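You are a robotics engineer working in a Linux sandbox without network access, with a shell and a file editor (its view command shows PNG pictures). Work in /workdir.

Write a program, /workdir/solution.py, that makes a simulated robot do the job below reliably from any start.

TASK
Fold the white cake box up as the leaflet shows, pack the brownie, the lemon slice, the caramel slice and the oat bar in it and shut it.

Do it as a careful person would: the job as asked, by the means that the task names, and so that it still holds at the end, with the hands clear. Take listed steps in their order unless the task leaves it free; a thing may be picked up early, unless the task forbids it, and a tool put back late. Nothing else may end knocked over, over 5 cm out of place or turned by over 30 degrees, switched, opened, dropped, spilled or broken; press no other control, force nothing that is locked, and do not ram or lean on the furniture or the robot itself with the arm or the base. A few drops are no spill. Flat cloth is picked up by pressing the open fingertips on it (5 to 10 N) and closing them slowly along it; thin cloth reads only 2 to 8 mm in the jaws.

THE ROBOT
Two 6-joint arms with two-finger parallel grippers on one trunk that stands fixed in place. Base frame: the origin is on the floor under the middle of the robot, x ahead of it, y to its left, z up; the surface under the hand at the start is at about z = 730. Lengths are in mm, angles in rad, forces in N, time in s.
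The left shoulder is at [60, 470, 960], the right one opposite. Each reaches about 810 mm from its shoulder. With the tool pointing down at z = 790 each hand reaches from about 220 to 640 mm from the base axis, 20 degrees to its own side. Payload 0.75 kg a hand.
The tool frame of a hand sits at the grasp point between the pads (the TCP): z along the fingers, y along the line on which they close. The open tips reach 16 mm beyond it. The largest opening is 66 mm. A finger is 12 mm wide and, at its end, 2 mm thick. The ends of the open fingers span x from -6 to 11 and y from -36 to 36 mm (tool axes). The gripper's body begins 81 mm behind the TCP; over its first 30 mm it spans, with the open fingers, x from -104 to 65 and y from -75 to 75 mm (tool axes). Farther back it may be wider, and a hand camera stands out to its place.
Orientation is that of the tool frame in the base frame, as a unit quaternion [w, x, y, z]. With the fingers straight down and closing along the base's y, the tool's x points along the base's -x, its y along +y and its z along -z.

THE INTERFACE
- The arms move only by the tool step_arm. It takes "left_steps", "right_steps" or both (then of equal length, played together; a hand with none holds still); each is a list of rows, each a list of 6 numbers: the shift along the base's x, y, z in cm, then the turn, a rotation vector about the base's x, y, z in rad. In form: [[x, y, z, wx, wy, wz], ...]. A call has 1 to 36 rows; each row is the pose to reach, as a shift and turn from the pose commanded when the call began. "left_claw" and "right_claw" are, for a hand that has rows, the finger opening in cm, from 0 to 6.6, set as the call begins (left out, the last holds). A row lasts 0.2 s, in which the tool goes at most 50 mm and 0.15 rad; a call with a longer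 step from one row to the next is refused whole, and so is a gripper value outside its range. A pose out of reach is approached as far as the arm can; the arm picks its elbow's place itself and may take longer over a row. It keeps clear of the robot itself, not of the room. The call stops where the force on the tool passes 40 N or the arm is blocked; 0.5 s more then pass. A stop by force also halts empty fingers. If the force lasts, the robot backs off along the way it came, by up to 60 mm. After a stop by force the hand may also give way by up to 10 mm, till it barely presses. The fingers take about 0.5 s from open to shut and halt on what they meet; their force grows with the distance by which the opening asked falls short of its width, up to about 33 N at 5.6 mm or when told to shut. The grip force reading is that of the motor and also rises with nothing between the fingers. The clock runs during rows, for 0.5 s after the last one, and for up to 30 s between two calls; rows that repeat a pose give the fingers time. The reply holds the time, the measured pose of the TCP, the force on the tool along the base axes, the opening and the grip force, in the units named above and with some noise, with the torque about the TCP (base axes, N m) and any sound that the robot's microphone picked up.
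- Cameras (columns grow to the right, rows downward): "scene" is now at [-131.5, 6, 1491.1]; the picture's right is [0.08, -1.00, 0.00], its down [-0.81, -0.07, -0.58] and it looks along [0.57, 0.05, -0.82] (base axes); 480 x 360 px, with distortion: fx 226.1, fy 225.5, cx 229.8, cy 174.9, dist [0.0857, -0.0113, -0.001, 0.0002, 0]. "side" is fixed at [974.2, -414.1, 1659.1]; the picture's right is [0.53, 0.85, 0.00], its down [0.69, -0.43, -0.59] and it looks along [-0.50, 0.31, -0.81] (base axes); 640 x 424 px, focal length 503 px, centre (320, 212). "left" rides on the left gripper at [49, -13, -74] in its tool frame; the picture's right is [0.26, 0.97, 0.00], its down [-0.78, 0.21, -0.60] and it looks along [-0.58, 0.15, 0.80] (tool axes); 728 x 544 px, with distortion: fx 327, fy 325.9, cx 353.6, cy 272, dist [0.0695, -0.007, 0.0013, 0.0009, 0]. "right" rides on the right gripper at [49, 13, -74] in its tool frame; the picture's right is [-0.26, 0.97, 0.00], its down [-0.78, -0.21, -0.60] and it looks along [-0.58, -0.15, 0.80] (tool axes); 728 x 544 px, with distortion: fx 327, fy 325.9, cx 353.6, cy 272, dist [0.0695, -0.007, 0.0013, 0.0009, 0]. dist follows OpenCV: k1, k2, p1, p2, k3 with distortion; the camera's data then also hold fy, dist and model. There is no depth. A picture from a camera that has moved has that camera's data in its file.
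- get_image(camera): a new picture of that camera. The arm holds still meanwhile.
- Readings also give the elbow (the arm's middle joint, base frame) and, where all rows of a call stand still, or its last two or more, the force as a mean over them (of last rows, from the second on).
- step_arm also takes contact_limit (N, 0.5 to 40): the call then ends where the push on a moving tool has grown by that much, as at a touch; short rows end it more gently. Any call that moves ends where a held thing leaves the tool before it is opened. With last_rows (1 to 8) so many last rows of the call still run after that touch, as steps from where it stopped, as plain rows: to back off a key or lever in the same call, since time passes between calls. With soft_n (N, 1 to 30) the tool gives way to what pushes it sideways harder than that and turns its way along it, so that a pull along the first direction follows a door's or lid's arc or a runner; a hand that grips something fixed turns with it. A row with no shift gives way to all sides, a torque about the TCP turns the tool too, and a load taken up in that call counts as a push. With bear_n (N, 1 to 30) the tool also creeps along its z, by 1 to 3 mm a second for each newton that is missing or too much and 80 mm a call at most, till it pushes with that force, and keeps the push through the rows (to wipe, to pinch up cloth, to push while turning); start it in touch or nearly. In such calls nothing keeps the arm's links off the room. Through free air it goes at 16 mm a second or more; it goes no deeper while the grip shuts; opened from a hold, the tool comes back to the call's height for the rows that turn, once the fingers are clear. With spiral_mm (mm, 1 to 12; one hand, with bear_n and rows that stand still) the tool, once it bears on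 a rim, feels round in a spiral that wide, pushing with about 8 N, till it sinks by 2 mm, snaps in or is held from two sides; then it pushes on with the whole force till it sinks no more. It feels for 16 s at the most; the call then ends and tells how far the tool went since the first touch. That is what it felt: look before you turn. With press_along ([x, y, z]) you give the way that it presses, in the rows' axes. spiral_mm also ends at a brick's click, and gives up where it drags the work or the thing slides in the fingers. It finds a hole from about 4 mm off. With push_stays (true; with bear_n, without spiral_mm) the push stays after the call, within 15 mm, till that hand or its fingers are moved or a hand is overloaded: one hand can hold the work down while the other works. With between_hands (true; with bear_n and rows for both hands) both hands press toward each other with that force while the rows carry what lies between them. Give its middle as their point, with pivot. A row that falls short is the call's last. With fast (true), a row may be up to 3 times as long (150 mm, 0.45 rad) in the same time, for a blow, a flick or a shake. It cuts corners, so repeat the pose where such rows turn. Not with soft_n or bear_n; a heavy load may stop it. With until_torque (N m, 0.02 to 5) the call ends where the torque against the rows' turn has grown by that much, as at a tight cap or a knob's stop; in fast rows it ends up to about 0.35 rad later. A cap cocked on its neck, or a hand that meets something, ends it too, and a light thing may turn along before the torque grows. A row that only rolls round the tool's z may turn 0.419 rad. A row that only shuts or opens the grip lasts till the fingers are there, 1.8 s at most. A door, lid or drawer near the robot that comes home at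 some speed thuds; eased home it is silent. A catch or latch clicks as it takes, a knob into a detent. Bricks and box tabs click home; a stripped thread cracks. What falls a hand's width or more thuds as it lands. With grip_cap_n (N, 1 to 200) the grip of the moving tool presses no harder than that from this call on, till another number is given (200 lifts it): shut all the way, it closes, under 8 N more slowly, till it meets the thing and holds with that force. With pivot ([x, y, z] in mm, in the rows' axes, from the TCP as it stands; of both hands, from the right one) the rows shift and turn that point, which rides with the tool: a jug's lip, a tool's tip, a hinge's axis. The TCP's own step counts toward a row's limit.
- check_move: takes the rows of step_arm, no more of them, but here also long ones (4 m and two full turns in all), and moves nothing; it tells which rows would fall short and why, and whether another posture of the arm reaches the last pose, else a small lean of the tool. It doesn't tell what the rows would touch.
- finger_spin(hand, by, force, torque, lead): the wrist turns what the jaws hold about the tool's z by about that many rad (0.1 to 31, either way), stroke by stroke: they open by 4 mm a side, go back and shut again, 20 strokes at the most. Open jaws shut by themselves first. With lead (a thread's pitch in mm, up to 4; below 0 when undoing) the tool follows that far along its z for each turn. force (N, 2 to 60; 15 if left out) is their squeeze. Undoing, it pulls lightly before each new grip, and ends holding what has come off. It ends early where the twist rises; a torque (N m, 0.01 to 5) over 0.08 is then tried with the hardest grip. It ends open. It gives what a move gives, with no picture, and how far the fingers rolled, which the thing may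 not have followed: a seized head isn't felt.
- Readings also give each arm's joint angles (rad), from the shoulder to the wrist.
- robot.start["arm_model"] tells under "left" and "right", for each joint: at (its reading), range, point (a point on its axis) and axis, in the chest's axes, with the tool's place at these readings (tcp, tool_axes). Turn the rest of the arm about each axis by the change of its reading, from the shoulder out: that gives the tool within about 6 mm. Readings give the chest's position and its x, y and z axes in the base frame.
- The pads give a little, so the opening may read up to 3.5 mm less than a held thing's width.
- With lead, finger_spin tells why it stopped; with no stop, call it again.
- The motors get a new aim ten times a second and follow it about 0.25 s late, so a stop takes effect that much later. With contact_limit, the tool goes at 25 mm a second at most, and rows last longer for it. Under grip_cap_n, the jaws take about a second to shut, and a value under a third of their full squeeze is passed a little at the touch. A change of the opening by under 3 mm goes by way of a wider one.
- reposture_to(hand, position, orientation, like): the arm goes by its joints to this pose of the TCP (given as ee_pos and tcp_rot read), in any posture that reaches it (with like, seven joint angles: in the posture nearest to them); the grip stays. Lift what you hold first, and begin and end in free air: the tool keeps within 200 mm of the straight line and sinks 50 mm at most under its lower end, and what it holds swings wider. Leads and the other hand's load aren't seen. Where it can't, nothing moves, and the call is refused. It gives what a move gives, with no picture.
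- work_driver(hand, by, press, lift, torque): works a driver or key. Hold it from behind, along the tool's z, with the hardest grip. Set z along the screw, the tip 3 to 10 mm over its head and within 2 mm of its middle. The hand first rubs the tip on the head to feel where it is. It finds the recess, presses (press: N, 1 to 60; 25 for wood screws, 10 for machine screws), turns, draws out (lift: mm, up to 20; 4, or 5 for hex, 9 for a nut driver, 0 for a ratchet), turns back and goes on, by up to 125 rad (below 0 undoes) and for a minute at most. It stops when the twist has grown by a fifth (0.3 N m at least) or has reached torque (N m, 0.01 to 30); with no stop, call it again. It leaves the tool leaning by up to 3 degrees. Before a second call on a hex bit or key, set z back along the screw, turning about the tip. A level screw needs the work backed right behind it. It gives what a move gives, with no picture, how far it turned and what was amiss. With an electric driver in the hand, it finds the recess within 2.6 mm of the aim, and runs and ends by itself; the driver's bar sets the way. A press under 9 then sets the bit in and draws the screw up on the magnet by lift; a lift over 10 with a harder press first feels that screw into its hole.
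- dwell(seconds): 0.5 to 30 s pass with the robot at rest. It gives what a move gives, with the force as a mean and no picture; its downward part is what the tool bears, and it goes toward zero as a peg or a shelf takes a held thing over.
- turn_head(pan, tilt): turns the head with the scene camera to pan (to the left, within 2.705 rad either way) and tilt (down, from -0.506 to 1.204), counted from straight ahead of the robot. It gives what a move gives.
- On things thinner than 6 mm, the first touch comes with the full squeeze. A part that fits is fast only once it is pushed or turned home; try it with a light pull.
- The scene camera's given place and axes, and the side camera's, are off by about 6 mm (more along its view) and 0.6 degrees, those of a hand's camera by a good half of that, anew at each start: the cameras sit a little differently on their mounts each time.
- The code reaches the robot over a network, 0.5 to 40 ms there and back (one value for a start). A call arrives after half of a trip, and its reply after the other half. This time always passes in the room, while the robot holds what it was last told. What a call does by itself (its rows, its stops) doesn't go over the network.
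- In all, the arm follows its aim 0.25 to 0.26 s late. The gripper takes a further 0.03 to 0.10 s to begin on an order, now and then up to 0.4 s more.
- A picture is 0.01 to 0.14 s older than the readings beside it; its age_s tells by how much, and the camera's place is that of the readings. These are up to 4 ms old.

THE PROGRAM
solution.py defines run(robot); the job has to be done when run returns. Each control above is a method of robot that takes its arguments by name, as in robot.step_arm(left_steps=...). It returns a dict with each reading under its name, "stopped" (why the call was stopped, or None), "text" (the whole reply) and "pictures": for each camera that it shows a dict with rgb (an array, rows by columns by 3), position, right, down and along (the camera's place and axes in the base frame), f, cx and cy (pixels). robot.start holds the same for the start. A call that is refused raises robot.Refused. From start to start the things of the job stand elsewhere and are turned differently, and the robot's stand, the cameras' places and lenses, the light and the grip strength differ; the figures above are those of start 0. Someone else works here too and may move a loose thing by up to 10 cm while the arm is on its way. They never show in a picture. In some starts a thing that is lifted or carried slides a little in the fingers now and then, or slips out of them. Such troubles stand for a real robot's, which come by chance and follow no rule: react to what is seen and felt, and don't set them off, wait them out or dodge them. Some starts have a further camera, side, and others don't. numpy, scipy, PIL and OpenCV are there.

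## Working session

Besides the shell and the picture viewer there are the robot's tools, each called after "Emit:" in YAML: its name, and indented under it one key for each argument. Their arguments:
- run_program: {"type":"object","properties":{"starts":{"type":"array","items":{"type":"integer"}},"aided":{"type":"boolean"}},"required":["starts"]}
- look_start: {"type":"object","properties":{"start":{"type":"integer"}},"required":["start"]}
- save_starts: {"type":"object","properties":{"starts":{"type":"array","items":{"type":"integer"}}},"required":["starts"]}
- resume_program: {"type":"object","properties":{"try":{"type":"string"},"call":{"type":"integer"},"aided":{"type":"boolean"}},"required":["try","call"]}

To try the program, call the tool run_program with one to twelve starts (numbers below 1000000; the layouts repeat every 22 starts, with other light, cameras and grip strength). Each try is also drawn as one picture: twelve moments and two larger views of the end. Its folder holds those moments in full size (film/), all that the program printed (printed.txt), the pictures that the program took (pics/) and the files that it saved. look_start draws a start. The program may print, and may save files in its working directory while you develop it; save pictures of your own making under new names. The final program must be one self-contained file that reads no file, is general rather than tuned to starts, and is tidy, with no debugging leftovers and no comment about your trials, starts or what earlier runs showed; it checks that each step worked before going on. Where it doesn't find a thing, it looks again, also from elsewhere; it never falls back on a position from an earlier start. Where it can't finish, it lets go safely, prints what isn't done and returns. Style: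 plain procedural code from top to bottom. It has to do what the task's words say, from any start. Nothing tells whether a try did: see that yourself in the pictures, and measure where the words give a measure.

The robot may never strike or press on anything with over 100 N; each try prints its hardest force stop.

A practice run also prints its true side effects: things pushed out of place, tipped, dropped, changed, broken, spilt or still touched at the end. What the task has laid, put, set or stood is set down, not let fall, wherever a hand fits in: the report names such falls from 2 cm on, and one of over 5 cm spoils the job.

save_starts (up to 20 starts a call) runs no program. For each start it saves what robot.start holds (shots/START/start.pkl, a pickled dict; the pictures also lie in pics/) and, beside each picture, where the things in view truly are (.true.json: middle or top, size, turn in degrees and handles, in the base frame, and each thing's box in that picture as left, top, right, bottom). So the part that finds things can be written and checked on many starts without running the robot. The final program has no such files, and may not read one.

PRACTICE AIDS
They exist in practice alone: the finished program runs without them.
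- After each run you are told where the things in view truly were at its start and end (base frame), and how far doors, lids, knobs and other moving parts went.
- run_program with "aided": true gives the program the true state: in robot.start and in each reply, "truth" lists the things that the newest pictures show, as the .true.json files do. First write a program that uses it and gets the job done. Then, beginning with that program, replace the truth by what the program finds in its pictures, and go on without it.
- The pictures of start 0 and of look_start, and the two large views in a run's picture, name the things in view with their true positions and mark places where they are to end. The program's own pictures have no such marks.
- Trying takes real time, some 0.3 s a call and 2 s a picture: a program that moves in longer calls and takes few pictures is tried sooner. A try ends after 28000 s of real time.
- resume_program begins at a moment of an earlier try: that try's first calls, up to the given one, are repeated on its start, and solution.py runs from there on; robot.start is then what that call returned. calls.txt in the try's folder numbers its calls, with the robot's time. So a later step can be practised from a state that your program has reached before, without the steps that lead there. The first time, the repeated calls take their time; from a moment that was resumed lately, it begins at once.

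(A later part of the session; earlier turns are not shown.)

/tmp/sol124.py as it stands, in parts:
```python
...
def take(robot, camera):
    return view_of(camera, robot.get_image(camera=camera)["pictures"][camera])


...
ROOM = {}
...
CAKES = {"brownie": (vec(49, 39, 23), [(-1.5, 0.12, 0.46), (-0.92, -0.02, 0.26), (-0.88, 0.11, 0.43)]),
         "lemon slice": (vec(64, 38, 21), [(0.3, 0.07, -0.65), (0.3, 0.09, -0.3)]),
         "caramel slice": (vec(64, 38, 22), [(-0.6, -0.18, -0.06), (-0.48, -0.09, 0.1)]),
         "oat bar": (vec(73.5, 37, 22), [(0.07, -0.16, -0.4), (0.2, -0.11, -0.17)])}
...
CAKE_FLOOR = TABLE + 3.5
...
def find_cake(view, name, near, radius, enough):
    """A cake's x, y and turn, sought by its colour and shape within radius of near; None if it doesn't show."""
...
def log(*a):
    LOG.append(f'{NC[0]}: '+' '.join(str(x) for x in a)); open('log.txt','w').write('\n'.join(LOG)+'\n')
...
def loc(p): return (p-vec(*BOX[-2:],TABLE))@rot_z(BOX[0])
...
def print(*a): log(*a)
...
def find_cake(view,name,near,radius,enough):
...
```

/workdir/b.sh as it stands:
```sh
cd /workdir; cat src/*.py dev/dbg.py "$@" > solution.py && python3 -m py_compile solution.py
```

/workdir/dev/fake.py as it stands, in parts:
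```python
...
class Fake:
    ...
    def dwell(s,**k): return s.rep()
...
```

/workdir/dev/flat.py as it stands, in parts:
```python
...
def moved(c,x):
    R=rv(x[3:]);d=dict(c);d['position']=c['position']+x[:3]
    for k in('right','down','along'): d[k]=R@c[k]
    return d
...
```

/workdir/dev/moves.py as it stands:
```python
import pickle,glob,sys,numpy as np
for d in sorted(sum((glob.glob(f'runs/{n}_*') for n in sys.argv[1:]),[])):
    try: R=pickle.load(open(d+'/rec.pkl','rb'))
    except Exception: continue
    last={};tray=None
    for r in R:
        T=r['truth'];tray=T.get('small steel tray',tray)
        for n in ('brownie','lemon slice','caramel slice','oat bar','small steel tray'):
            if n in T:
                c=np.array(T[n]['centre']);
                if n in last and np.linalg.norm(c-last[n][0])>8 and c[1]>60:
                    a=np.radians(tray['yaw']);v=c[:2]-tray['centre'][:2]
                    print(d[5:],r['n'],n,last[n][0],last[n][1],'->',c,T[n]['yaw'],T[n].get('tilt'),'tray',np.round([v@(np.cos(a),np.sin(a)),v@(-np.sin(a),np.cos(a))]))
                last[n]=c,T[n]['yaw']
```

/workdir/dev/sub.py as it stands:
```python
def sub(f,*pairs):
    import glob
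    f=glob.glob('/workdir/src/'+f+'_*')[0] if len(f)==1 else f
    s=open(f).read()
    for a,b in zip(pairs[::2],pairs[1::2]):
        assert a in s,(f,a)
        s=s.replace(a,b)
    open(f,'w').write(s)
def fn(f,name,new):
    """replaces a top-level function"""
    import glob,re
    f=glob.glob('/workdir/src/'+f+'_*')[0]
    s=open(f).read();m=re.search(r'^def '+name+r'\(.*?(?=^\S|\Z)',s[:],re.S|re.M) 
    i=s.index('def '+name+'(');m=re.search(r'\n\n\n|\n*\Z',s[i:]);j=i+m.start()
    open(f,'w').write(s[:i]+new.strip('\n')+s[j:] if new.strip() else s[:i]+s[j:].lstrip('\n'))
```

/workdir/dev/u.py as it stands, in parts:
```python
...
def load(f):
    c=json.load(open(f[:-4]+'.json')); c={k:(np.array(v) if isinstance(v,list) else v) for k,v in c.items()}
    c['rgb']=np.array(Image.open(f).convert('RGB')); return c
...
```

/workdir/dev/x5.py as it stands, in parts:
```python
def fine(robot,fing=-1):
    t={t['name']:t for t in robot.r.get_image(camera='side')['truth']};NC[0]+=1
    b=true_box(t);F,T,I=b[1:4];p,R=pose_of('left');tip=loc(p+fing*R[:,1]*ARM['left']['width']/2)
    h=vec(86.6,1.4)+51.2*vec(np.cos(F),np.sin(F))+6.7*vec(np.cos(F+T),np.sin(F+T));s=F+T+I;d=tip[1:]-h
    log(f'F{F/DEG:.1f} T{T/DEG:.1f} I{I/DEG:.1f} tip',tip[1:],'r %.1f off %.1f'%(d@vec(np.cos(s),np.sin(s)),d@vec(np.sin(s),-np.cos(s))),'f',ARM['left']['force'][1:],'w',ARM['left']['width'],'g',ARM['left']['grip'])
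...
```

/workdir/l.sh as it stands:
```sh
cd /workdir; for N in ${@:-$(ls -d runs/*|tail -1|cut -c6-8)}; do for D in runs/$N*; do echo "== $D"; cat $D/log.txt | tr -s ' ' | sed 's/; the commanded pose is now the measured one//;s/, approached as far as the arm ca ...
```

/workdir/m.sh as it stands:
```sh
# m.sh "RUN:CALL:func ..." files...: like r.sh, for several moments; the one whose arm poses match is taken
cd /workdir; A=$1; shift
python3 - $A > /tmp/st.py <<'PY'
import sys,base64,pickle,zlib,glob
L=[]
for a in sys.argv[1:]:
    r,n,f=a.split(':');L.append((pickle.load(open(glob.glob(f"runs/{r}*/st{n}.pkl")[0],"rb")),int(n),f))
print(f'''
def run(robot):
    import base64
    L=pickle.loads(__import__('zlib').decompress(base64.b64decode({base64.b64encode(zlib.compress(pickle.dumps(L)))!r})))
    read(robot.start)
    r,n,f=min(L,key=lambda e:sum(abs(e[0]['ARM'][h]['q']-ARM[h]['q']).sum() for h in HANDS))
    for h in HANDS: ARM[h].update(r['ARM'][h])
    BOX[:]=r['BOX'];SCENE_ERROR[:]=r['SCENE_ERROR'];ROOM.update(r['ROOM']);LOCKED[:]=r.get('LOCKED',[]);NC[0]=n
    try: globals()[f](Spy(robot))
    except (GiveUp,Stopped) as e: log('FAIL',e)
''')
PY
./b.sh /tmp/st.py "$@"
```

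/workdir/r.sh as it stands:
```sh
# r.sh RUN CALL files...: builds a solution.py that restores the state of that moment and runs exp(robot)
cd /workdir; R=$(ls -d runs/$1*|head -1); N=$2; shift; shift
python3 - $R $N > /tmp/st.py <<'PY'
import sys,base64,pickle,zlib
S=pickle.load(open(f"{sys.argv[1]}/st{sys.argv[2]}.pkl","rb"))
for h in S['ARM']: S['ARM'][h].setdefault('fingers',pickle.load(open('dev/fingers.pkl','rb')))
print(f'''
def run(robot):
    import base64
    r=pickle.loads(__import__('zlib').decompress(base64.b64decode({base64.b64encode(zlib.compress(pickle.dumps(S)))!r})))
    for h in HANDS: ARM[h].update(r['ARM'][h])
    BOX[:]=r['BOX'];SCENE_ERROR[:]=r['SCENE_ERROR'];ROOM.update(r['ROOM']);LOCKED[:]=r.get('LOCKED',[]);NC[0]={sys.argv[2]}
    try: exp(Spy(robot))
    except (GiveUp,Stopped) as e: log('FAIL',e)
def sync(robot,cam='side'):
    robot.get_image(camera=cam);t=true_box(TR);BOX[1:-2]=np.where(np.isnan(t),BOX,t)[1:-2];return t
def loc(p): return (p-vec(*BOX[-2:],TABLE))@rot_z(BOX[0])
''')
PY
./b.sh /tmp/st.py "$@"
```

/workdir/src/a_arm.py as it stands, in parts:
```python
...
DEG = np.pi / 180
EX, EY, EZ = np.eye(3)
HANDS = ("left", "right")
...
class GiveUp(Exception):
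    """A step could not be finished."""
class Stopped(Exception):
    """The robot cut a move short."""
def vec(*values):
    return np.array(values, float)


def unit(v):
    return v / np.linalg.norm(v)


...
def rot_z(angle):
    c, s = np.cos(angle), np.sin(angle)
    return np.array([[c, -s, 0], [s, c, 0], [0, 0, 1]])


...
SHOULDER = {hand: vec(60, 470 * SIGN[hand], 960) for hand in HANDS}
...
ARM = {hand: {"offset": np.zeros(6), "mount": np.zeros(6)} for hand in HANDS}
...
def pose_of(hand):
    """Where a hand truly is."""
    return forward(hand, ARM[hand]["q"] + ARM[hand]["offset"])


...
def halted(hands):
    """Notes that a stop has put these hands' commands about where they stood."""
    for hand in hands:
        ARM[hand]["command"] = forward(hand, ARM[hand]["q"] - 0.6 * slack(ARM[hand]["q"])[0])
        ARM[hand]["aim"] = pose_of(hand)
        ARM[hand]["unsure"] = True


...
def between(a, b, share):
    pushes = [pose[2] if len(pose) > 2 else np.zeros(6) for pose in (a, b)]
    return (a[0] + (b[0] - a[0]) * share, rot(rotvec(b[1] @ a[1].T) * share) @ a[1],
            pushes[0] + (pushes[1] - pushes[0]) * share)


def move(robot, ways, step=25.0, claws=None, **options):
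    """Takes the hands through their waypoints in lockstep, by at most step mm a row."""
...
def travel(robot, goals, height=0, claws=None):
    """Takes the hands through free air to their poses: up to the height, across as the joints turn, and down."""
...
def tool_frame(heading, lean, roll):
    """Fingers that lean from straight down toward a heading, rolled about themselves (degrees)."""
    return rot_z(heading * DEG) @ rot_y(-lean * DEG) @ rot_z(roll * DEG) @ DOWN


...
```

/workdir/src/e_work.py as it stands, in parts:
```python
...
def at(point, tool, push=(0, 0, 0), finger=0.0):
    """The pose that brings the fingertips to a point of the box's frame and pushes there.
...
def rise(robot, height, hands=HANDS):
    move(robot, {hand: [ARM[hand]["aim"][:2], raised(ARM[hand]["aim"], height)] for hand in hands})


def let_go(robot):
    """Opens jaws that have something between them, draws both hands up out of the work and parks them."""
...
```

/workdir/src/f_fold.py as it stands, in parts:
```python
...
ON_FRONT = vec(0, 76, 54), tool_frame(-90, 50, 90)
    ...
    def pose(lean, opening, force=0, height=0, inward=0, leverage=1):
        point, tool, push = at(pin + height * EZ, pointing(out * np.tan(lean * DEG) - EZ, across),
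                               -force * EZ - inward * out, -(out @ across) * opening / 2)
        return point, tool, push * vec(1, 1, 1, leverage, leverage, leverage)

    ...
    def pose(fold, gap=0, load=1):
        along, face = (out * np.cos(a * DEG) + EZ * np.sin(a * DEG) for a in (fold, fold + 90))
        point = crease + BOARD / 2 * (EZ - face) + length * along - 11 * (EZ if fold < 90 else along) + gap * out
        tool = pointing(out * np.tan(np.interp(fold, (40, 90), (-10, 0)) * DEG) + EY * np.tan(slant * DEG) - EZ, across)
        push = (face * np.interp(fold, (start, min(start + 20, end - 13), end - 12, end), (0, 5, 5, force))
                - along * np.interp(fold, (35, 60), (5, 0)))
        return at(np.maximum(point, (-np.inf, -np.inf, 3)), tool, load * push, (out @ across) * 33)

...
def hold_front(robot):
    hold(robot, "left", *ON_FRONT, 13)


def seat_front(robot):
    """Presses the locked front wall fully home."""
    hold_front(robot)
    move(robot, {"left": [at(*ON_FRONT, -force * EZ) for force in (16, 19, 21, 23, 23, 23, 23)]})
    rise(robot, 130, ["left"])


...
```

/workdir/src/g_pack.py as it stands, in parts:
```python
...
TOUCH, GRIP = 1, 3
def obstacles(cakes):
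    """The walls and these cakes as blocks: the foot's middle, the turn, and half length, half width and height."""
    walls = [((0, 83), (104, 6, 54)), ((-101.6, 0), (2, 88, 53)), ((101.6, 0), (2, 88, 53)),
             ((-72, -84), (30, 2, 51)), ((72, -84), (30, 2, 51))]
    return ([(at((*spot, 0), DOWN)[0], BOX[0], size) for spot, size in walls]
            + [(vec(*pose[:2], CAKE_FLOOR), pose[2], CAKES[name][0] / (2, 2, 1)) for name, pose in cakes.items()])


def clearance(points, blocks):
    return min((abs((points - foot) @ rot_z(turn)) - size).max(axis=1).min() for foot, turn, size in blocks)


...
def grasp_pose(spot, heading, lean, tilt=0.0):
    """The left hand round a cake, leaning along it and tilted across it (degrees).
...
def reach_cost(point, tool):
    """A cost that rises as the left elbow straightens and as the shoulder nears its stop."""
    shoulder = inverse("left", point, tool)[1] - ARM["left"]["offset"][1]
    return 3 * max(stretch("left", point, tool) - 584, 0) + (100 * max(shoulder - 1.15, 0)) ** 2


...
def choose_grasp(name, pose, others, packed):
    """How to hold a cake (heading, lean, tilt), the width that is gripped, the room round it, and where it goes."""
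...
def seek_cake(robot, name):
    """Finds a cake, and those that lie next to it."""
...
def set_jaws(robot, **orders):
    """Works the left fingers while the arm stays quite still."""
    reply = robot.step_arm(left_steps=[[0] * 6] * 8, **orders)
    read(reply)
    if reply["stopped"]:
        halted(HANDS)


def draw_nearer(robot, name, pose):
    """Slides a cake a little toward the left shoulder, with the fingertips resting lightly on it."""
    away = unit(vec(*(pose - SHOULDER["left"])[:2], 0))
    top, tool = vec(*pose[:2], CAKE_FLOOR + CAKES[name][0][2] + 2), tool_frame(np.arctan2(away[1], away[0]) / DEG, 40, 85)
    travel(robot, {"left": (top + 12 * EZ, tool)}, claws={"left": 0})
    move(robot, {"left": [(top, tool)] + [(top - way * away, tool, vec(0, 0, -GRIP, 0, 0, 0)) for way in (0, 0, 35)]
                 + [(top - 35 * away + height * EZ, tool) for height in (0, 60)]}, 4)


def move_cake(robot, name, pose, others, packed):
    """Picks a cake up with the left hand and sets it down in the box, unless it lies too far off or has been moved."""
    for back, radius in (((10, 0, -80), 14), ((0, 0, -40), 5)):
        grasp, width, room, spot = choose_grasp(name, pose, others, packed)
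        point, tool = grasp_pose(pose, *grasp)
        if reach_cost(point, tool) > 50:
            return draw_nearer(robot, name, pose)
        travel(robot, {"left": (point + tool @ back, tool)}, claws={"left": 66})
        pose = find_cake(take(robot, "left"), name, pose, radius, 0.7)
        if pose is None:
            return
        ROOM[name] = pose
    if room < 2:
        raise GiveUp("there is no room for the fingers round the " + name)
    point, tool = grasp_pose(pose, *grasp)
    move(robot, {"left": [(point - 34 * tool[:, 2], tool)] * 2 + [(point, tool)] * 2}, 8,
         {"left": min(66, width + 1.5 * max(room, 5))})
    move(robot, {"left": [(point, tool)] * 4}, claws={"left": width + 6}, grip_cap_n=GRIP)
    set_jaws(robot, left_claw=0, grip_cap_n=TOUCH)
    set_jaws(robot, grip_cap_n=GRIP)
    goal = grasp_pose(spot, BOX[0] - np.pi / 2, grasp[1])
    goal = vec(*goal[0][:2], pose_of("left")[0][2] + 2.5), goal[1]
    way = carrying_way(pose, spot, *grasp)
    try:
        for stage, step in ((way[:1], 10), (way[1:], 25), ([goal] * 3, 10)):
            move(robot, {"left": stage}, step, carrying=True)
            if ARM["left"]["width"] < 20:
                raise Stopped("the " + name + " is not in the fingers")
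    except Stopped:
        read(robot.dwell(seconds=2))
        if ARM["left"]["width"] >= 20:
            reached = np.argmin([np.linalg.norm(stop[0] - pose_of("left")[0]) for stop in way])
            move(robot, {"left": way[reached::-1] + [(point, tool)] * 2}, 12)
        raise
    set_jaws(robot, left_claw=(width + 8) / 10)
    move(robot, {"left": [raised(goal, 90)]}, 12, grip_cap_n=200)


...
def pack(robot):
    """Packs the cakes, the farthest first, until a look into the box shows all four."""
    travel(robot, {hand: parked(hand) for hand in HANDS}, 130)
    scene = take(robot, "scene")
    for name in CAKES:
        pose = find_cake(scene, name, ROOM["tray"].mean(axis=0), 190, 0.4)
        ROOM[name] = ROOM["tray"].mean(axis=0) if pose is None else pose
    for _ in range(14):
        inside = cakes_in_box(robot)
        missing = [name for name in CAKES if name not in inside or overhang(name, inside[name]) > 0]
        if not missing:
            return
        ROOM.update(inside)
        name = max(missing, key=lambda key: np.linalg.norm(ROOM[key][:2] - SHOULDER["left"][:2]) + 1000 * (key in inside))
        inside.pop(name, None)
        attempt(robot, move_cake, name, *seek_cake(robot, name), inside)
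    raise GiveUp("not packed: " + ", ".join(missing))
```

```bash
cd /workdir && python3 dev/moves.py 171; python3 - <<'E'
import sys; sys.path.insert(0,'dev')
from sub import *
fn('f','seat_front','''def seat_front(robot):
    """Presses the locked front wall fully home."""
    hold_front(robot)
    for force in range(20, 33, 3):
        move(robot, {"left": [at(*ON_FRONT, -force * EZ)] * 4})
        if force + ARM["left"]["force"][2] > 55:
            break
    rise(robot, 130, ["left"])
''')
E
sed -n 6,14p src/g_pack.py; python3 - <<'E'
import pickle
R=pickle.load(open('/workdir/runs/171_start245/rec.pkl','rb'))
for n in('brownie','lemon slice','caramel slice','oat bar','small steel tray'):
    for r in R:
        if n in r['truth']: print(r['truth'][n]);break
E
```

```text
171_start245 440 lemon slice [727. 278. 744.] 82.0 -> [715. 281. 744.] 82.0 0 tray [  4. -93.]
171_start245 447 lemon slice [715. 281. 744.] 82.0 -> [701. 284. 744.] 81.0 0 tray [  7. -79.]
171_start245 454 lemon slice [701. 284. 744.] 81.0 -> [686. 288. 744.] 80.0 0 tray [  9. -63.]

def obstacles(cakes):
    """The walls and these cakes as blocks: the foot's middle, the turn, and half length, half width and height."""
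    walls = [((0, 83), (104, 6, 54)), ((-101.6, 0), (2, 88, 53)), ((101.6, 0), (2, 88, 53)),
             ((-72, -84), (30, 2, 51)), ((72, -84), (30, 2, 51))]
    return ([(at((*spot, 0), DOWN)[0], BOX[0], size) for spot, size in walls]
            + [(vec(*pose[:2], CAKE_FLOOR), pose[2], CAKES[name][0] / (2, 2, 1)) for name, pose in cakes.items()])


{'name': 'brownie', 'centre': [383.0, -100.0, 745.0], 'size': [52.0, 42.0, 24.0], 'yaw': 1.0, 'tilt': 0, 'foot_top_z': [733.0, 757.0]}
{'name': 'lemon slice', 'centre': [727.0, 278.0, 744.0], 'size': [64.0, 38.0, 21.0], 'yaw': 82.0, 'tilt': 0, 'foot_top_z': [734.0, 755.0]}
{'name': 'caramel slice', 'centre': [585.0, 281.0, 745.0], 'size': [64.0, 38.0, 22.0], 'yaw': 82.0, 'tilt': 0, 'foot_top_z': [734.0, 756.0]}
{'name': 'oat bar', 'centre': [514.0, 293.0, 745.0], 'size': [75.0, 38.0, 22.0], 'yaw': 88.0, 'tilt': 0, 'foot_top_z': [734.0, 756.0]}
{'name': 'small steel tray', 'centre': [622.0, 283.0, 735.0], 'size': [125.0, 300.0, 10.0], 'yaw': 86.0, 'tilt': 0, 'foot_top_z': [730.0, 740.0]}
```

```bash
cd /workdir && python3 - <<'E'
import sys; sys.path.insert(0,'dev')
from sub import *
fn('g','draw_nearer','''def distance_out(spot):
    return np.linalg.norm(spot[:2] - SHOULDER["left"][:2])


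def slide_cake(robot, name, pose, others):
    """Slides a cake toward free room and better reach, with the left fingertips resting lightly on it."""
    def cost(shift):
        room = clearance(foot + shift + rim, obstacles(others))
        return max(distance_out(foot + shift) - 630, 0) - 2 * min(room, 15) + 0.3 * np.linalg.norm(shift)

    size, foot = CAKES[name][0], vec(*pose[:2], CAKE_FLOOR)
    rim = np.array(list(itertools.product((-0.5, 0, 0.5), (-0.5, 0, 0.5), [0]))) * size @ rot_z(-pose[2])
    shift = min((rot_z(turn * DEG) @ EX * far for turn in range(0, 360, 30) for far in (15, 25, 35, 50)), key=cost)
    away, lean = foot - SHOULDER["left"], np.interp(distance_out(foot), (560, 700), (0, 40))
    top, tool = foot + (size[2] + 2) * EZ, tool_frame(np.arctan2(away[1], away[0]) / DEG, lean, 85)
    push = np.r_[unit(shift) - (GRIP + 1) * EZ, 0, 0, 0]
    travel(robot, {"left": (top + 12 * EZ, tool)}, 75, {"left": 0})
    move(robot, {"left": [(top, tool), (top, tool, push), (top + shift, tool, push), (top + shift, tool)]}, 4)
    rise(robot, 90, ["left"])
''')
sub('g','''unless it lies too far off or has been moved."""''','''unless it has to be slid first or has been moved."""''',
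'''        if reach_cost(point, tool) > 50:
            return draw_nearer(robot, name, pose)
''','''        if room < 2 or reach_cost(point, tool) > 50:
            slide_cake(robot, name, pose, others)
            return
''','''    if room < 2:
        raise GiveUp("there is no room for the fingers round the " + name)
''','',
'''    for _ in range(14):
        inside''','''    tried = []
    for _ in range(20):
        inside''',
'''        name = max(missing, key=lambda key: np.linalg.norm(ROOM[key][:2] - SHOULDER["left"][:2]) + 1000 * (key in inside))
''','''        name = min(missing, key=lambda key: (tried.count(key) // 3, key not in inside, -distance_out(ROOM[key])))
        tried.append(name)
''','''["width"] < 20''','''["width"] < 14''','''["width"] >= 20''','''["width"] >= 14''')
E
cat > dev/e7.py <<'E'
DROPS=[]
_move=move
def move(robot,ways,step=25.0,claws=None,**k):
    if k.get('carrying') and len(ways['left'])>10 and DROPS:
        y=DROPS.pop(0)
        if y is not None:
            W=ways['left'];fine=[between(a,b,s) for a,b in zip(W,W[1:]) for s in np.linspace(0,1,8)]
            i=int(np.argmin([abs(loc(p[0]-6*p[1][:,2])[1]-y) for p in fine]))
            _move(robot,{'left':W[:i//8+1]+[fine[i]]*2},step,**k);log('DROP at',loc(pose_of('left')[0]))
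            set_jaws(robot,left_claw=5.8);set_jaws(robot,left_claw=0);halted(HANDS);raise Stopped('left the tool')
    return _move(robot,ways,step,claws,**k)
_cib=cakes_in_box
def cakes_in_box(robot):
    r=_cib(robot);log('  in:',[n[:3] for n in r],*[f"{n[:3]}{loc(vec(*TR[n]['centre'])).round().astype(int)}y{TR[n]['yaw']:.0f}t{TR[n]['tilt']}" for n in CAKES if n in TR and TR[n]['centre'][1]<190]);return r
_sl=slide_cake
def slide_cake(robot,name,*a): log('slide');_sl(robot,name,*a)
def drops(robot):
    DROPS[:]=DL;pack(robot)
E
echo 'DL=[95,None,72,None,110]' > /tmp/d.py; ./m.sh "169_start245:429:drops" dev/e7.py /tmp/d.py
```

```text
(no output)
```

Emit:
resume_program:
  try: "169_start245"
  call: 429
  aided: true

```text
start 245: the program ran to its end; ended at 1363 s after 95 calls; force stops 0; side effects: caramel slice was let fall 4 cm into its place; picture: runs/172_start245/film.png
truly, at the start (base frame, mm): white cake box middle [353.0, -83.0, 731.0], turned 158.0 degrees; brownie middle [730.0, 280.0, 746.0], turned 89.0 degrees; white cake box inside top [353.0, -84.0, 733.0], turned 158.0 degrees; lemon slice middle [657.0, 278.0, 744.0], turned 84.0 degrees; caramel slice middle [585.0, 281.0, 745.0], turned 82.0 degrees; oat bar middle [514.0, 293.0, 745.0], turned 88.0 degrees; white cake box right side middle [235.0, -36.0, 731.0], turned to 0.0 degrees (shut 90.0, open 0.0); white cake box right front ear middle [276.0, 68.0, 731.0], turned to -0.0 degrees (shut 90.0, open 0.0); white cake box right back ear middle [194.0, -140.0, 731.0], turned to 0.0 degrees (shut 90.0, open 0.0); white cake box front wall middle [394.0, 22.0, 731.0], turned to -0.0 degrees (shut 90.0, open 0.0); white cake box back wall middle [312.0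, -187.0, 731.0], turned to -0.0 degrees (shut 90.0, open 0.0); white cake box wall top middle [405.0, 49.0, 731.0], turned to -0.0 degrees (shut 90.0, open 0.0); white cake box inner wall middle [415.0, 75.0, 731.0], turned to -0.0 degrees (shut 90.0, open 0.0); white cake box left side middle [471.0, -130.0, 731.0], turned to 0.0 degrees (shut 90.0, open 0.0); white cake box left front ear middle [513.0, -25.0, 731.0], turned to -0.0 degrees (shut 90.0, open 0.0); white cake box right lid wing middle [163.0, -247.0, 731.0], turned to 0.0 degrees (shut 90.0, open 0.0)
truly, at the end (base frame, mm): white cake box middle [379.0, -44.0, 731.0], turned -179.0 degrees; brownie middle [383.0, -100.0, 745.0], turned 1.0 degrees; white cake box inside top [379.0, -46.0, 733.0], turned -179.0 degrees; lemon slice middle [687.0, 289.0, 744.0], turned 83.0 degrees; caramel slice middle [383.0, 61.0, 762.0], turned 179.0 degrees; oat bar middle [514.0, 292.0, 745.0], turned 88.0 degrees; white cake box lid flap middle [385.0, -328.0, 841.0], turned to 59.8 degrees (shut 90.0, open 0.0); white cake box lid middle [384.0, -251.0, 787.0], turned to -2.0 degrees (shut 90.0, open 0.0); chimney biscuit middle [468.0, 478.0, 766.0], turned -90.0 degrees; white cake box right lid wing middle [287.0, -248.0, 806.0], turned to 91.1 degrees (shut 90.0, open 0.0); white cake box left lid wing middle [481.0, -244.0, 806.0], turned to 89.4 degrees (shut 90.0, open 0.0); forked tree biscuit middle [516.0, 478.0, 776.0], turned -90.0 degrees; fence biscuit middle [468.0, 563.0, 760.0], turned -90.0 degrees; forked tree biscuit middle [564.0, 478.0, 776.0], turned -90.0 degrees; snowman biscuit middle [516.0, 563.0, 775.0], turned -90.0 degrees; pointed tree biscuit middle [564.0, 563.0, 781.0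], turned -90.0 degrees
truly, parts that move: white cake box right side turns from 90 (shut) to 0 (open) degrees: 0 at the start, 0 to 89.2 on the way, 89.2 at the end; white cake box right front ear turns from 90 (shut) to 0 (open) degrees: -0 at the start, -0 to -0 on the way, -0 at the end; white cake box right back ear turns from 90 (shut) to 0 (open) degrees: 0 at the start, 0 to 86.4 on the way, 86.4 at the end; white cake box front wall turns from 90 (shut) to 0 (open) degrees: -0 at the start, -0 to 89.4 on the way, 89.4 at the end; white cake box back wall turns from 90 (shut) to 0 (open) degrees: -0 at the start, -0 to 25.8 on the way, 25.8 at the end; white cake box wall top turns from 90 (shut) to 0 (open) degrees: -0 at the start, -0 to 88.7 on the way, 88.7 at the end; white cake box inner wall turns from 90 (shut) to 0 (open) degrees: -0 at the start, -0 to 90.5 on the way, 90.5 at the end; white cake box left side turns from 90 (shut) to 0 (open) degrees: 0 at the start, 0 to 89.2 on the way, 89.2 at the end
```

```bash
cd /workdir; ./l.sh | grep -v ' see '
```

```text
== runs/172_start245
433: in: ['bro'] bro[ 1 -55 15]y1t0
435: move_cake lemon slice
435: slide
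441: in: ['bro'] bro[ 1 -55 15]y1t0
443: move_cake lemon slice
443: slide
449: in: ['bro'] bro[ 1 -55 15]y1t0
451: move_cake lemon slice
460: STOP stopped in row 4 (left hand): the held thing left the tool
475: in: ['bro'] bro[ 1 -55 15]y1t0
477: move_cake caramel slice
487: DROP at [ 5.9 94.7 68.3]
504: in: ['bro'] bro[ 1 -55 15]y1t0 car[ 3 106 32]y179t90
516: cake err caramel slice [245.1 512.3 46.3] 320
520: cake err caramel slice [ 98.3 407.1 -81.2] 320
524: FAIL the caramel slice is not to be seen
```

```bash
cd /workdir && sed -n '399,409p' runs/169_start245/calls.txt | cut -c1-220; echo; grep -E '^ *(45[7-9]|46[0-4])' runs/172_start245/calls.txt | cut -c1-220;  echo; sed -n '414,421p' runs/169_start250/calls.txt | cut -c1-220; ls runs/172_start245; grep -h -B1 'left the tool' runs/1[2-6]*/log.txt | grep -A1 move_cake | grep -v '^--' | cut -c1-60 | paste - - | head -30
```

```text
399 1095.8 s get_image
400 1098.1 s step_arm
401 1099.4 s step_arm
402 1101.8 s step_arm
403 1103.9 s step_arm
404 1105.5 s step_arm
405 1108.0 s dwell
406 1109.0 s step_arm
407 1109.7 s step_arm
408 1111.3 s step_arm
409 1117.0 s step_arm

457 1234.5 s step_arm
458 1237.0 s step_arm
459 1239.2 s step_arm
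460 1240.9 s step_arm
461 1243.4 s dwell
462 1244.4 s step_arm
463 1245.1 s step_arm
464 1246.7 s step_arm

414 1134.8 s step_arm
415 1136.9 s step_arm
416 1138.3 s step_arm
417 1139.3 s step_arm
418 1141.9 s dwell
419 1142.8 s step_arm
420 1143.6 s step_arm
421 1145.1 s step_arm
calls.txt
film
film.png
log.txt
pics
printed.txt
rec.pkl
solution.py
st435.pkl
st443.pkl
st451.pkl
st477.pkl
464: move_cake oat bar	473: STOP stopped in row 10 (left hand): the held thing left
394: move_cake caramel slice	401: STOP stopped in row 6 (left hand): the held thing left 
385: move_cake caramel slice	392: STOP stopped in row 6 (left hand): the held thing left 
329: move_cake oat bar	338: STOP stopped in row 8 (left hand): the held thing left 
390: move_cake lemon slice	400: STOP stopped in row 9 (left hand): the held thing left 
372: move_cake lemon slice	379: STOP stopped in row 7 (left hand): the held thing left 
348: move_cake caramel slice	355: STOP stopped in row 7 (left hand): the held thing left 
433: move_cake caramel slice	440: STOP stopped in row 7 (left hand): the held thing left 
366: move_cake lemon slice	373: STOP stopped in row 7 (left hand): the held thing left 
395: move_cake lemon slice	404: STOP stopped in row 4 (left hand): the held thing left 
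407: move_cake oat bar	417: STOP stopped in row 3 (left hand): the held thing left 
342: move_cake oat bar	352: STOP stopped in row 12 (left hand): the held thing left
```

```bash
cd /workdir && cat > dev/e8.py <<'E'
def tilted(robot):
    n='lemon slice'
    for _ in range(2): slide_cake(robot,n,*seek_cake(robot,n))
    for dz,G in CASES:
        pose,others=seek_cake(robot,n)
        for back, radius in (((10, 0, -80), 14), ((0, 0, -40), 5)):
            grasp, width, room, spot = choose_grasp(n, pose, others, {})
            point, tool = grasp_pose(pose, *grasp)
            travel(robot, {"left": (point + tool @ back, tool)}, claws={"left": 66})
            pose = find_cake(take(robot, "left"), n, pose, radius, 0.7)
        t=TR[n];log('CASE',dz,G,grasp[1:],'err',pose[:2]-t['centre'][:2],t['centre'])
        point, tool = grasp_pose(pose, *grasp);point=point+dz*EZ
        def w(a): robot.get_image(camera='left');t=TR[n];log('  ',a,pose_of('left')[0]-point,'w',ARM['left']['width'],t['centre'],t['tilt'],ARM['left']['force'])
        try:
            move(robot, {"left": [(point - 34 * tool[:, 2], tool)] * 2 + [(point, tool)] * 2}, 8,{"left": 66})
            move(robot, {"left": [(point, tool)] * 4}, claws={"left": width + 6}, grip_cap_n=GRIP);w('pre')
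            set_jaws(robot, left_claw=0, grip_cap_n=TOUCH)
            set_jaws(robot, grip_cap_n=G);w('grip')
            move(robot,{'left':[(point+12*EZ,tool)]},10,carrying=True);w('up')
            move(robot,{'left':[(point+2*EZ,tool)]*2},10,carrying=True)
            set_jaws(robot,left_claw=5.5);rise(robot,90,['left'])
        except Stopped: let_go(robot)
E
echo 'CASES=[(0,3),(-3,3),(-5,3),(0,5),(2,3)]' > /tmp/d.py; ./m.sh "169_start245:429:tilted" dev/e8.py /tmp/d.py
```

```text
(no output)
```

Emit:
resume_program:
  try: "169_start245"
  call: 429
  aided: true

```text
start 245: the program ran to its end; ended at 1224 s after 30 calls; force stops 0; side effects: none; picture: runs/173_start245/film.png
truly, at the start (base frame, mm): white cake box middle [353.0, -83.0, 731.0], turned 158.0 degrees; brownie middle [730.0, 280.0, 746.0], turned 89.0 degrees; white cake box inside top [353.0, -84.0, 733.0], turned 158.0 degrees; lemon slice middle [657.0, 278.0, 744.0], turned 84.0 degrees; caramel slice middle [585.0, 281.0, 745.0], turned 82.0 degrees; oat bar middle [514.0, 293.0, 745.0], turned 88.0 degrees; white cake box right side middle [235.0, -36.0, 731.0], turned to 0.0 degrees (shut 90.0, open 0.0); white cake box right front ear middle [276.0, 68.0, 731.0], turned to -0.0 degrees (shut 90.0, open 0.0); white cake box right back ear middle [194.0, -140.0, 731.0], turned to 0.0 degrees (shut 90.0, open 0.0); white cake box front wall middle [394.0, 22.0, 731.0], turned to -0.0 degrees (shut 90.0, open 0.0); white cake box back wall middle [312.0, -187.0, 731.0], turned to -0.0 degrees (shut 90.0, open 0.0); white cake box wall top middle [405.0, 49.0, 731.0], turned to -0.0 degrees (shut 90.0, open 0.0); white cake box inner wall middle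 [415.0, 75.0, 731.0], turned to -0.0 degrees (shut 90.0, open 0.0); white cake box left side middle [471.0, -130.0, 731.0], turned to 0.0 degrees (shut 90.0, open 0.0); white cake box left front ear middle [513.0, -25.0, 731.0], turned to -0.0 degrees (shut 90.0, open 0.0); white cake box right lid wing middle [163.0, -247.0, 731.0], turned to 0.0 degrees (shut 90.0, open 0.0)
truly, at the end (base frame, mm): white cake box middle [379.0, -44.0, 731.0], turned -179.0 degrees; brownie middle [383.0, -100.0, 745.0], turned 1.0 degrees; white cake box inside top [379.0, -46.0, 733.0], turned -179.0 degrees; lemon slice middle [680.0, 294.0, 744.0], turned 68.0 degrees; caramel slice middle [585.0, 281.0, 745.0], turned 82.0 degrees; oat bar middle [514.0, 293.0, 745.0], turned 88.0 degrees; white cake box lid flap middle [385.0, -328.0, 841.0], turned to 59.8 degrees (shut 90.0, open 0.0); white cake box lid middle [384.0, -251.0, 787.0], turned to -2.0 degrees (shut 90.0, open 0.0); chimney biscuit middle [468.0, 478.0, 766.0], turned -90.0 degrees; white cake box right lid wing middle [287.0, -248.0, 806.0], turned to 91.1 degrees (shut 90.0, open 0.0); white cake box left lid wing middle [481.0, -244.0, 806.0], turned to 89.4 degrees (shut 90.0, open 0.0); forked tree biscuit middle [516.0, 478.0, 776.0], turned -90.0 degrees; fence biscuit middle [468.0, 563.0, 760.0], turned -90.0 degrees; forked tree biscuit middle [564.0, 478.0, 776.0], turned -90.0 degrees; snowman biscuit middle [516.0, 563.0, 775.0], turned -90.0 degrees; pointed tree biscuit middle [564.0, 563.0, 781.0], turned -90.0 degrees
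truly, parts that move: white cake box right side turns from 90 (shut) to 0 (open) degrees: 0 at the start, 0 to 0 on the way, 0 at the end; white cake box right front ear turns from 90 (shut) to 0 (open) degrees: -0 at the start, -0 to -0 on the way, -0 at the end; white cake box right back ear turns from 90 (shut) to 0 (open) degrees: 0 at the start, 0 to 0 on the way, 0 at the end; white cake box front wall turns from 90 (shut) to 0 (open) degrees: -0 at the start, -0 to -0 on the way, -0 at the end; white cake box back wall turns from 90 (shut) to 0 (open) degrees: -0 at the start, -0 to -0 on the way, -0 at the end; white cake box wall top turns from 90 (shut) to 0 (open) degrees: -0 at the start, -0 to -0 on the way, -0 at the end; white cake box inner wall turns from 90 (shut) to 0 (open) degrees: -0 at the start, -0 to -0 on the way, -0 at the end; white cake box left side turns from 90 (shut) to 0 (open) degrees: 0 at the start, 0 to 0 on the way, 0 at the end
```

```bash
cd /workdir; ./l.sh | grep -v ' see '; ls runs/173*/pics | grep png | tr '\n' ' '
```

```text
== runs/173_start245
441: MISSED lemon slice [680.0, 294.0, 744.0] 180 110
443: MISSED lemon slice [680.0, 294.0, 744.0] 180 190
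445: MISSED lemon slice [680.0, 294.0, 744.0] 180 110
447: MISSED lemon slice [680.0, 294.0, 744.0] 180 190
449: MISSED lemon slice [680.0, 294.0, 744.0] 180 110
451: MISSED lemon slice [680.0, 294.0, 744.0] 180 320
453: MISSED lemon slice [680.0, 294.0, 744.0] 180 110
455: MISSED lemon slice [680.0, 294.0, 744.0] 180 320
457: MISSED lemon slice [680.0, 294.0, 744.0] 180 110
459: FAIL the lemon slice is not to be seen
484_left.png 486_left.png 491_left.png 496_left.png 498_scene.png 500_left.png 502_scene.png 504_left.png 506_scene.png 508_left.png 510_scene.png 512_left.png 514_scene.png 
```

```bash
cd /workdir && python3 - <<'E'
import sys; sys.path.insert(0,'dev')
from sub import *
fn('g','slide_cake','''def slide_cake(robot, name, pose, others):
    """Strokes a cake a little toward free room and better reach with the left fingertips.

    The stroke is shorter than the cake is wide, since a finger that slid off its edge would flip it.
    """
    def cost(shift):
        return max(distance_out(foot + shift) - 630, 0) - 2 * min(clearance(foot + shift + rim, obstacles(others)), 15)

    size, foot = CAKES[name][0], vec(*pose[:2], CAKE_FLOOR)
    rim = np.array(list(itertools.product((-0.5, 0, 0.5), (-0.5, 0, 0.5), [0]))) * size @ rot_z(-pose[2])
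    shift = min((rot_z(turn * DEG) @ EX * 12 for turn in range(0, 360, 15)), key=cost)
    away, lean = foot - SHOULDER["left"], np.interp(distance_out(foot), (550, 700), (0, 43))
    top, tool = foot + (size[2] + 2) * EZ, tool_frame(np.arctan2(away[1], away[0]) / DEG, lean, 85)
    travel(robot, {"left": (top - shift + 12 * EZ, tool)}, 75, {"left": 0})
    move(robot, {"left": [(top + way * shift, tool, vec(0, 0, -force, 0, 0, 0))
                          for way, force in ((-1, 0), (-1, GRIP), (1, GRIP), (1, 0))]}, 4)
    rise(robot, 90, ["left"])
''')
sub('g','range(20):\n        inside','range(24):\n        inside')
sub('dev/e8.py','range(2): slide','range(4): slide')
E
./m.sh "169_start245:429:tilted" dev/e8.py /tmp/d.py
```

```text
(no output)
```

Emit:
resume_program:
  try: "169_start245"
  call: 429
  aided: true

```text
start 245: the program ran to its end; ended at 1372 s after 111 calls; force stops 0; side effects: none; picture: runs/174_start245/film.png
truly, at the start (base frame, mm): white cake box middle [353.0, -83.0, 731.0], turned 158.0 degrees; brownie middle [730.0, 280.0, 746.0], turned 89.0 degrees; white cake box inside top [353.0, -84.0, 733.0], turned 158.0 degrees; lemon slice middle [657.0, 278.0, 744.0], turned 84.0 degrees; caramel slice middle [585.0, 281.0, 745.0], turned 82.0 degrees; oat bar middle [514.0, 293.0, 745.0], turned 88.0 degrees; white cake box right side middle [235.0, -36.0, 731.0], turned to 0.0 degrees (shut 90.0, open 0.0); white cake box right front ear middle [276.0, 68.0, 731.0], turned to -0.0 degrees (shut 90.0, open 0.0); white cake box right back ear middle [194.0, -140.0, 731.0], turned to 0.0 degrees (shut 90.0, open 0.0); white cake box front wall middle [394.0, 22.0, 731.0], turned to -0.0 degrees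 (shut 90.0, open 0.0); white cake box back wall middle [312.0, -187.0, 731.0], turned to -0.0 degrees (shut 90.0, open 0.0); white cake box wall top middle [405.0, 49.0, 731.0], turned to -0.0 degrees (shut 90.0, open 0.0); white cake box inner wall middle [415.0, 75.0, 731.0], turned to -0.0 degrees (shut 90.0, open 0.0); white cake box left side middle [471.0, -130.0, 731.0], turned to 0.0 degrees (shut 90.0, open 0.0); white cake box left front ear middle [513.0, -25.0, 731.0], turned to -0.0 degrees (shut 90.0, open 0.0); white cake box right lid wing middle [163.0, -247.0, 731.0], turned to 0.0 degrees (shut 90.0, open 0.0)
truly, at the end (base frame, mm): white cake box middle [379.0, -44.0, 731.0], turned -179.0 degrees; brownie middle [383.0, -100.0, 745.0], turned 1.0 degrees; white cake box inside top [379.0, -46.0, 733.0], turned -179.0 degrees; lemon slice middle [690.0, 288.0, 744.0], turned 78.0 degrees; caramel slice middle [586.0, 281.0, 745.0], turned 82.0 degrees; oat bar middle [514.0, 292.0, 745.0], turned 88.0 degrees; white cake box lid flap middle [385.0, -328.0, 841.0], turned to 59.8 degrees (shut 90.0, open 0.0); chimney biscuit middle [468.0, 478.0, 766.0], turned -90.0 degrees; white cake box lid middle [384.0, -251.0, 787.0], turned to -2.0 degrees (shut 90.0, open 0.0); white cake box right lid wing middle [287.0, -248.0, 806.0], turned to 91.1 degrees (shut 90.0, open 0.0); white cake box left lid wing middle [481.0, -244.0, 806.0], turned to 89.4 degrees (shut 90.0, open 0.0); forked tree biscuit middle [516.0, 478.0, 776.0], turned -90.0 degrees; forked tree biscuit middle [564.0, 478.0, 776.0], turned -90.0 degrees; fence biscuit middle [468.0, 563.0, 760.0], turned -90.0 degrees; snowman biscuit middle [516.0, 563.0, 775.0], turned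 -90.0 degrees; pointed tree biscuit middle [564.0, 563.0, 781.0], turned -90.0 degrees
truly, parts that move: white cake box right side turns from 90 (shut) to 0 (open) degrees: 0 at the start, 0 to 0 on the way, 0 at the end; white cake box right front ear turns from 90 (shut) to 0 (open) degrees: -0 at the start, -0 to -0 on the way, -0 at the end; white cake box right back ear turns from 90 (shut) to 0 (open) degrees: 0 at the start, 0 to 0 on the way, 0 at the end; white cake box front wall turns from 90 (shut) to 0 (open) degrees: -0 at the start, -0 to -0 on the way, -0 at the end; white cake box back wall turns from 90 (shut) to 0 (open) degrees: -0 at the start, -0 to -0 on the way, -0 at the end; white cake box wall top turns from 90 (shut) to 0 (open) degrees: -0 at the start, -0 to -0 on the way, -0 at the end; white cake box inner wall turns from 90 (shut) to 0 (open) degrees: -0 at the start, -0 to -0 on the way, -0 at the end; white cake box left side turns from 90 (shut) to 0 (open) degrees: 0 at the start, 0 to 0 on the way, 0 at the end
```

```bash
cd /workdir; ./l.sh | grep -v ' see '; python3 dev/moves.py 174|head -5
```

```text
== runs/174_start245
455: CASE 0 3 (9, 16) err [ 6.2 -5.1] [684.0, 290.0, 744.0]
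458: pre [0.7 0.9 0.9] w 44.9 [684.0, 290.0, 744.0] 0 [ 1.5 -0.3 0.2]
461: grip [0.6 0.7 0.6] w 33.3 [686.0, 289.0, 744.0] 2 [-4.6 2.1 2.7]
463: up [-0.5 0.5 12.2] w 33.4 [685.0, 289.0, 755.0] 7 [17.6 -3.1 -3.2]
472: CASE -3 3 (6, 16) err [ 5.2 -4.8] [687.0, 289.0, 744.0]
475: pre [-0.7 0.7 -0.3] w 45.0 [687.0, 289.0, 744.0] 0 [ 7.1 -0.7 1.6]
478: grip [-1.7 0.6 -0.3] w 32.4 [685.0, 289.0, 744.0] 3 [-6.1 2.3 2.3]
480: up [-1.2 0.7 9.9] w 31.9 [686.0, 289.0, 752.0] 14 [ 2.8 -1.3 -5.1]
489: CASE -5 3 (9, 16) err [ 6.6 -4.4] [690.0, 288.0, 744.0]
490: left hand out of reach: row 7 (row 7: joint 2 at its end (1 is at the shoulder); short by 6.0 mm and 0.0 rad)
508: CASE 0 5 (9, 16) err [ 6. -4.5] [690.0, 288.0, 744.0]
509: left hand out of reach: row 7 (row 7: joint 2 at its end (1 is at the shoulder); short by 8.0 mm and 0.0 rad)
527: CASE 2 3 (9, 16) err [ 6.2 -4.4] [690.0, 288.0, 744.0]
528: left hand out of reach: row 7 (row 7: joint 2 at its end (1 is at the shoulder); short by 8.0 mm and 0.0 rad)
174_start245 436 lemon slice [727. 278. 744.] 82.0 -> [714. 282. 744.] 81.0 0 tray [  5. -92.]
174_start245 441 lemon slice [714. 282. 744.] 81.0 -> [703. 285. 744.] 80.0 0 tray [  8. -81.]
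174_start245 446 lemon slice [703. 285. 744.] 80.0 -> [692. 288. 744.] 80.0 0 tray [ 10. -69.]
174_start245 451 lemon slice [692. 288. 744.] 80.0 -> [684. 290. 744.] 80.0 0 tray [ 11. -61.]
174_start245 463 lemon slice [686. 289. 744.] 79.0 -> [685. 289. 755.] 79.0 7 tray [ 10. -62.]
```

```bash
cd /workdir && sed -i 's/reach_cost(point, tool) > 50/reach_cost(point, tool) > 20/' src/g_pack.py && python3 - <<'E'
import sys; sys.path.insert(0,'dev')
from sub import *
sub('dev/e8.py','range(4): slide','range(6): slide','point+12*EZ','point+33*EZ',"w('up')","w('up');robot.dwell(seconds=4);w('later')",";w('pre')","")
E
echo 'CASES=[(0,3),(2,3),(4,3),(0,3),(2,5),(4,5)]' > /tmp/d.py;./m.sh "169_start245:429:tilted" dev/e8.py /tmp/d.py
```

```text
(no output)
```

Emit:
resume_program:
  try: "169_start245"
  call: 429
  aided: true

```text
start 245: the program ran to its end; ended at 1474 s after 146 calls; force stops 0; side effects: none; picture: runs/175_start245/film.png
truly, at the start (base frame, mm): white cake box middle [353.0, -83.0, 731.0], turned 158.0 degrees; brownie middle [730.0, 280.0, 746.0], turned 89.0 degrees; white cake box inside top [353.0, -84.0, 733.0], turned 158.0 degrees; lemon slice middle [657.0, 278.0, 744.0], turned 84.0 degrees; caramel slice middle [585.0, 281.0, 745.0], turned 82.0 degrees; oat bar middle [514.0, 293.0, 745.0], turned 88.0 degrees; white cake box right side middle [235.0, -36.0, 731.0], turned to 0.0 degrees (shut 90.0, open 0.0); white cake box right front ear middle [276.0, 68.0, 731.0], turned to -0.0 degrees (shut 90.0, open 0.0); white cake box right back ear middle [194.0, -140.0, 731.0], turned to 0.0 degrees (shut 90.0, open 0.0); white cake box front wall middle [394.0, 22.0, 731.0], turned to -0.0 degrees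 (shut 90.0, open 0.0); white cake box back wall middle [312.0, -187.0, 731.0], turned to -0.0 degrees (shut 90.0, open 0.0); white cake box wall top middle [405.0, 49.0, 731.0], turned to -0.0 degrees (shut 90.0, open 0.0); white cake box inner wall middle [415.0, 75.0, 731.0], turned to -0.0 degrees (shut 90.0, open 0.0); white cake box left side middle [471.0, -130.0, 731.0], turned to 0.0 degrees (shut 90.0, open 0.0); white cake box left front ear middle [513.0, -25.0, 731.0], turned to -0.0 degrees (shut 90.0, open 0.0); white cake box right lid wing middle [163.0, -247.0, 731.0], turned to 0.0 degrees (shut 90.0, open 0.0)
truly, at the end (base frame, mm): white cake box middle [379.0, -44.0, 731.0], turned -179.0 degrees; brownie middle [383.0, -100.0, 745.0], turned 1.0 degrees; white cake box inside top [379.0, -46.0, 733.0], turned -179.0 degrees; lemon slice middle [678.0, 291.0, 744.0], turned 78.0 degrees; caramel slice middle [585.0, 281.0, 745.0], turned 82.0 degrees; oat bar middle [514.0, 292.0, 745.0], turned 88.0 degrees; small steel tray middle [622.0, 283.0, 735.0], turned 86.0 degrees; white cake box lid flap middle [385.0, -328.0, 841.0], turned to 59.8 degrees (shut 90.0, open 0.0); forked tree biscuit middle [564.0, 478.0, 776.0], turned -90.0 degrees; white cake box lid middle [384.0, -251.0, 787.0], turned to -2.0 degrees (shut 90.0, open 0.0); white cake box right lid wing middle [287.0, -248.0, 806.0], turned to 91.1 degrees (shut 90.0, open 0.0); white cake box left lid wing middle [481.0, -244.0, 806.0], turned to 89.4 degrees (shut 90.0, open 0.0); forked tree biscuit middle [516.0, 478.0, 776.0], turned -90.0 degrees; chimney biscuit middle [468.0, 478.0, 766.0], turned -90.0 degrees; ridge biscuit middle [612.0, 563.0, 766.0], turned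 -90.0 degrees; pointed tree biscuit middle [564.0, 563.0, 781.0], turned -90.0 degrees
truly, parts that move: white cake box right side turns from 90 (shut) to 0 (open) degrees: 0 at the start, 0 to 0 on the way, 0 at the end; white cake box right front ear turns from 90 (shut) to 0 (open) degrees: -0 at the start, -0 to -0 on the way, -0 at the end; white cake box right back ear turns from 90 (shut) to 0 (open) degrees: 0 at the start, 0 to 0 on the way, 0 at the end; white cake box front wall turns from 90 (shut) to 0 (open) degrees: -0 at the start, -0 to -0 on the way, -0 at the end; white cake box back wall turns from 90 (shut) to 0 (open) degrees: -0 at the start, -0 to -0 on the way, -0 at the end; white cake box wall top turns from 90 (shut) to 0 (open) degrees: -0 at the start, -0 to -0 on the way, -0 at the end; white cake box inner wall turns from 90 (shut) to 0 (open) degrees: -0 at the start, -0 to -0 on the way, -0 at the end; white cake box left side turns from 90 (shut) to 0 (open) degrees: 0 at the start, 0 to 0 on the way, 0 at the end
```

```bash
cd /workdir; ./l.sh | grep -v ' see '
```

```text
== runs/175_start245
465: CASE 0 3 (0, 16) err [ 5.2 -3.8] [670.0, 294.0, 744.0]
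470: grip [ 1.5 0.5 -0.5] w 35.1 [672.0, 294.0, 744.0] 1 [1.4 0.2 1.4]
471: STOP stopped in row 4 (left hand): the held thing left the tool
489: CASE 2 3 (0, -16) err [ 4.5 -5.8] [676.0, 292.0, 744.0]
494: grip [-0.2 0.5 -0.8] w 33.9 [676.0, 292.0, 744.0] 1 [-1.1 0.6 1. ]
496: up [ 0.1 -0.2 31.1] w 33.9 [676.0, 291.0, 775.0] 5 [-0.7 0. -4.8]
498: later [ 0.1 -0.2 31.1] w 33.9 [677.0, 290.0, 779.0] 5 [-0.7 0. -4.8]
507: CASE 4 3 (0, -16) err [ 4.9 -4.5] [676.0, 291.0, 744.0]
512: grip [ 0.7 -0.9 -0.9] w 32.6 [677.0, 291.0, 744.0] 2 [-2.9 0.8 2.4]
514: up [ 0.8 -0.4 31.8] w 32.2 [678.0, 291.0, 776.0] 7 [-0.4 0.7 -5. ]
516: later [ 0.8 -0.4 31.8] w 32.2 [679.0, 291.0, 779.0] 7 [-0.4 0.7 -5. ]
526: CASE 0 3 (3, 16) err [ 5.3 -4.1] [679.0, 291.0, 744.0]
531: grip [1.7 0.4 0.9] w 33.6 [680.0, 290.0, 745.0] 2 [-10.2 3.5 2.6]
533: up [ 2.1 -0.7 35.8] w 33.2 [682.0, 289.0, 778.0] 9 [14.5 -4.2 -3.5]
535: later [ 2.1 -0.7 35.8] w 33.2 [682.0, 289.0, 780.0] 9 [14.5 -4.2 -3.5]
544: CASE 2 5 (0, -16) err [ 5.5 -5.8] [676.0, 291.0, 744.0]
549: grip [ 2.4 0.1 -0.1] w 32.6 [679.0, 291.0, 744.0] 2 [-8.9 2.1 2.3]
551: up [ 0.9 0. 31.6] w 32.6 [678.0, 291.0, 776.0] 4 [ 2.5 -2. -4.7]
553: later [ 0.9 0. 31.6] w 32.6 [679.0, 291.0, 778.0] 4 [ 2.5 -2. -4.7]
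563: CASE 4 5 (3, 16) err [ 5.6 -4.8] [677.0, 292.0, 744.0]
568: grip [ 2.1 0. -1.3] w 34.1 [680.0, 291.0, 744.0] 2 [ 9.4 -1.5 2.2]
570: up [ 1.1 0.2 32.9] w 33.0 [680.0, 291.0, 778.0] 5 [12.7 -2.6 -3.9]
572: later [ 1.1 0.2 32.9] w 33.0 [681.0, 291.0, 781.0] 5 [12.7 -2.6 -3.9]
```

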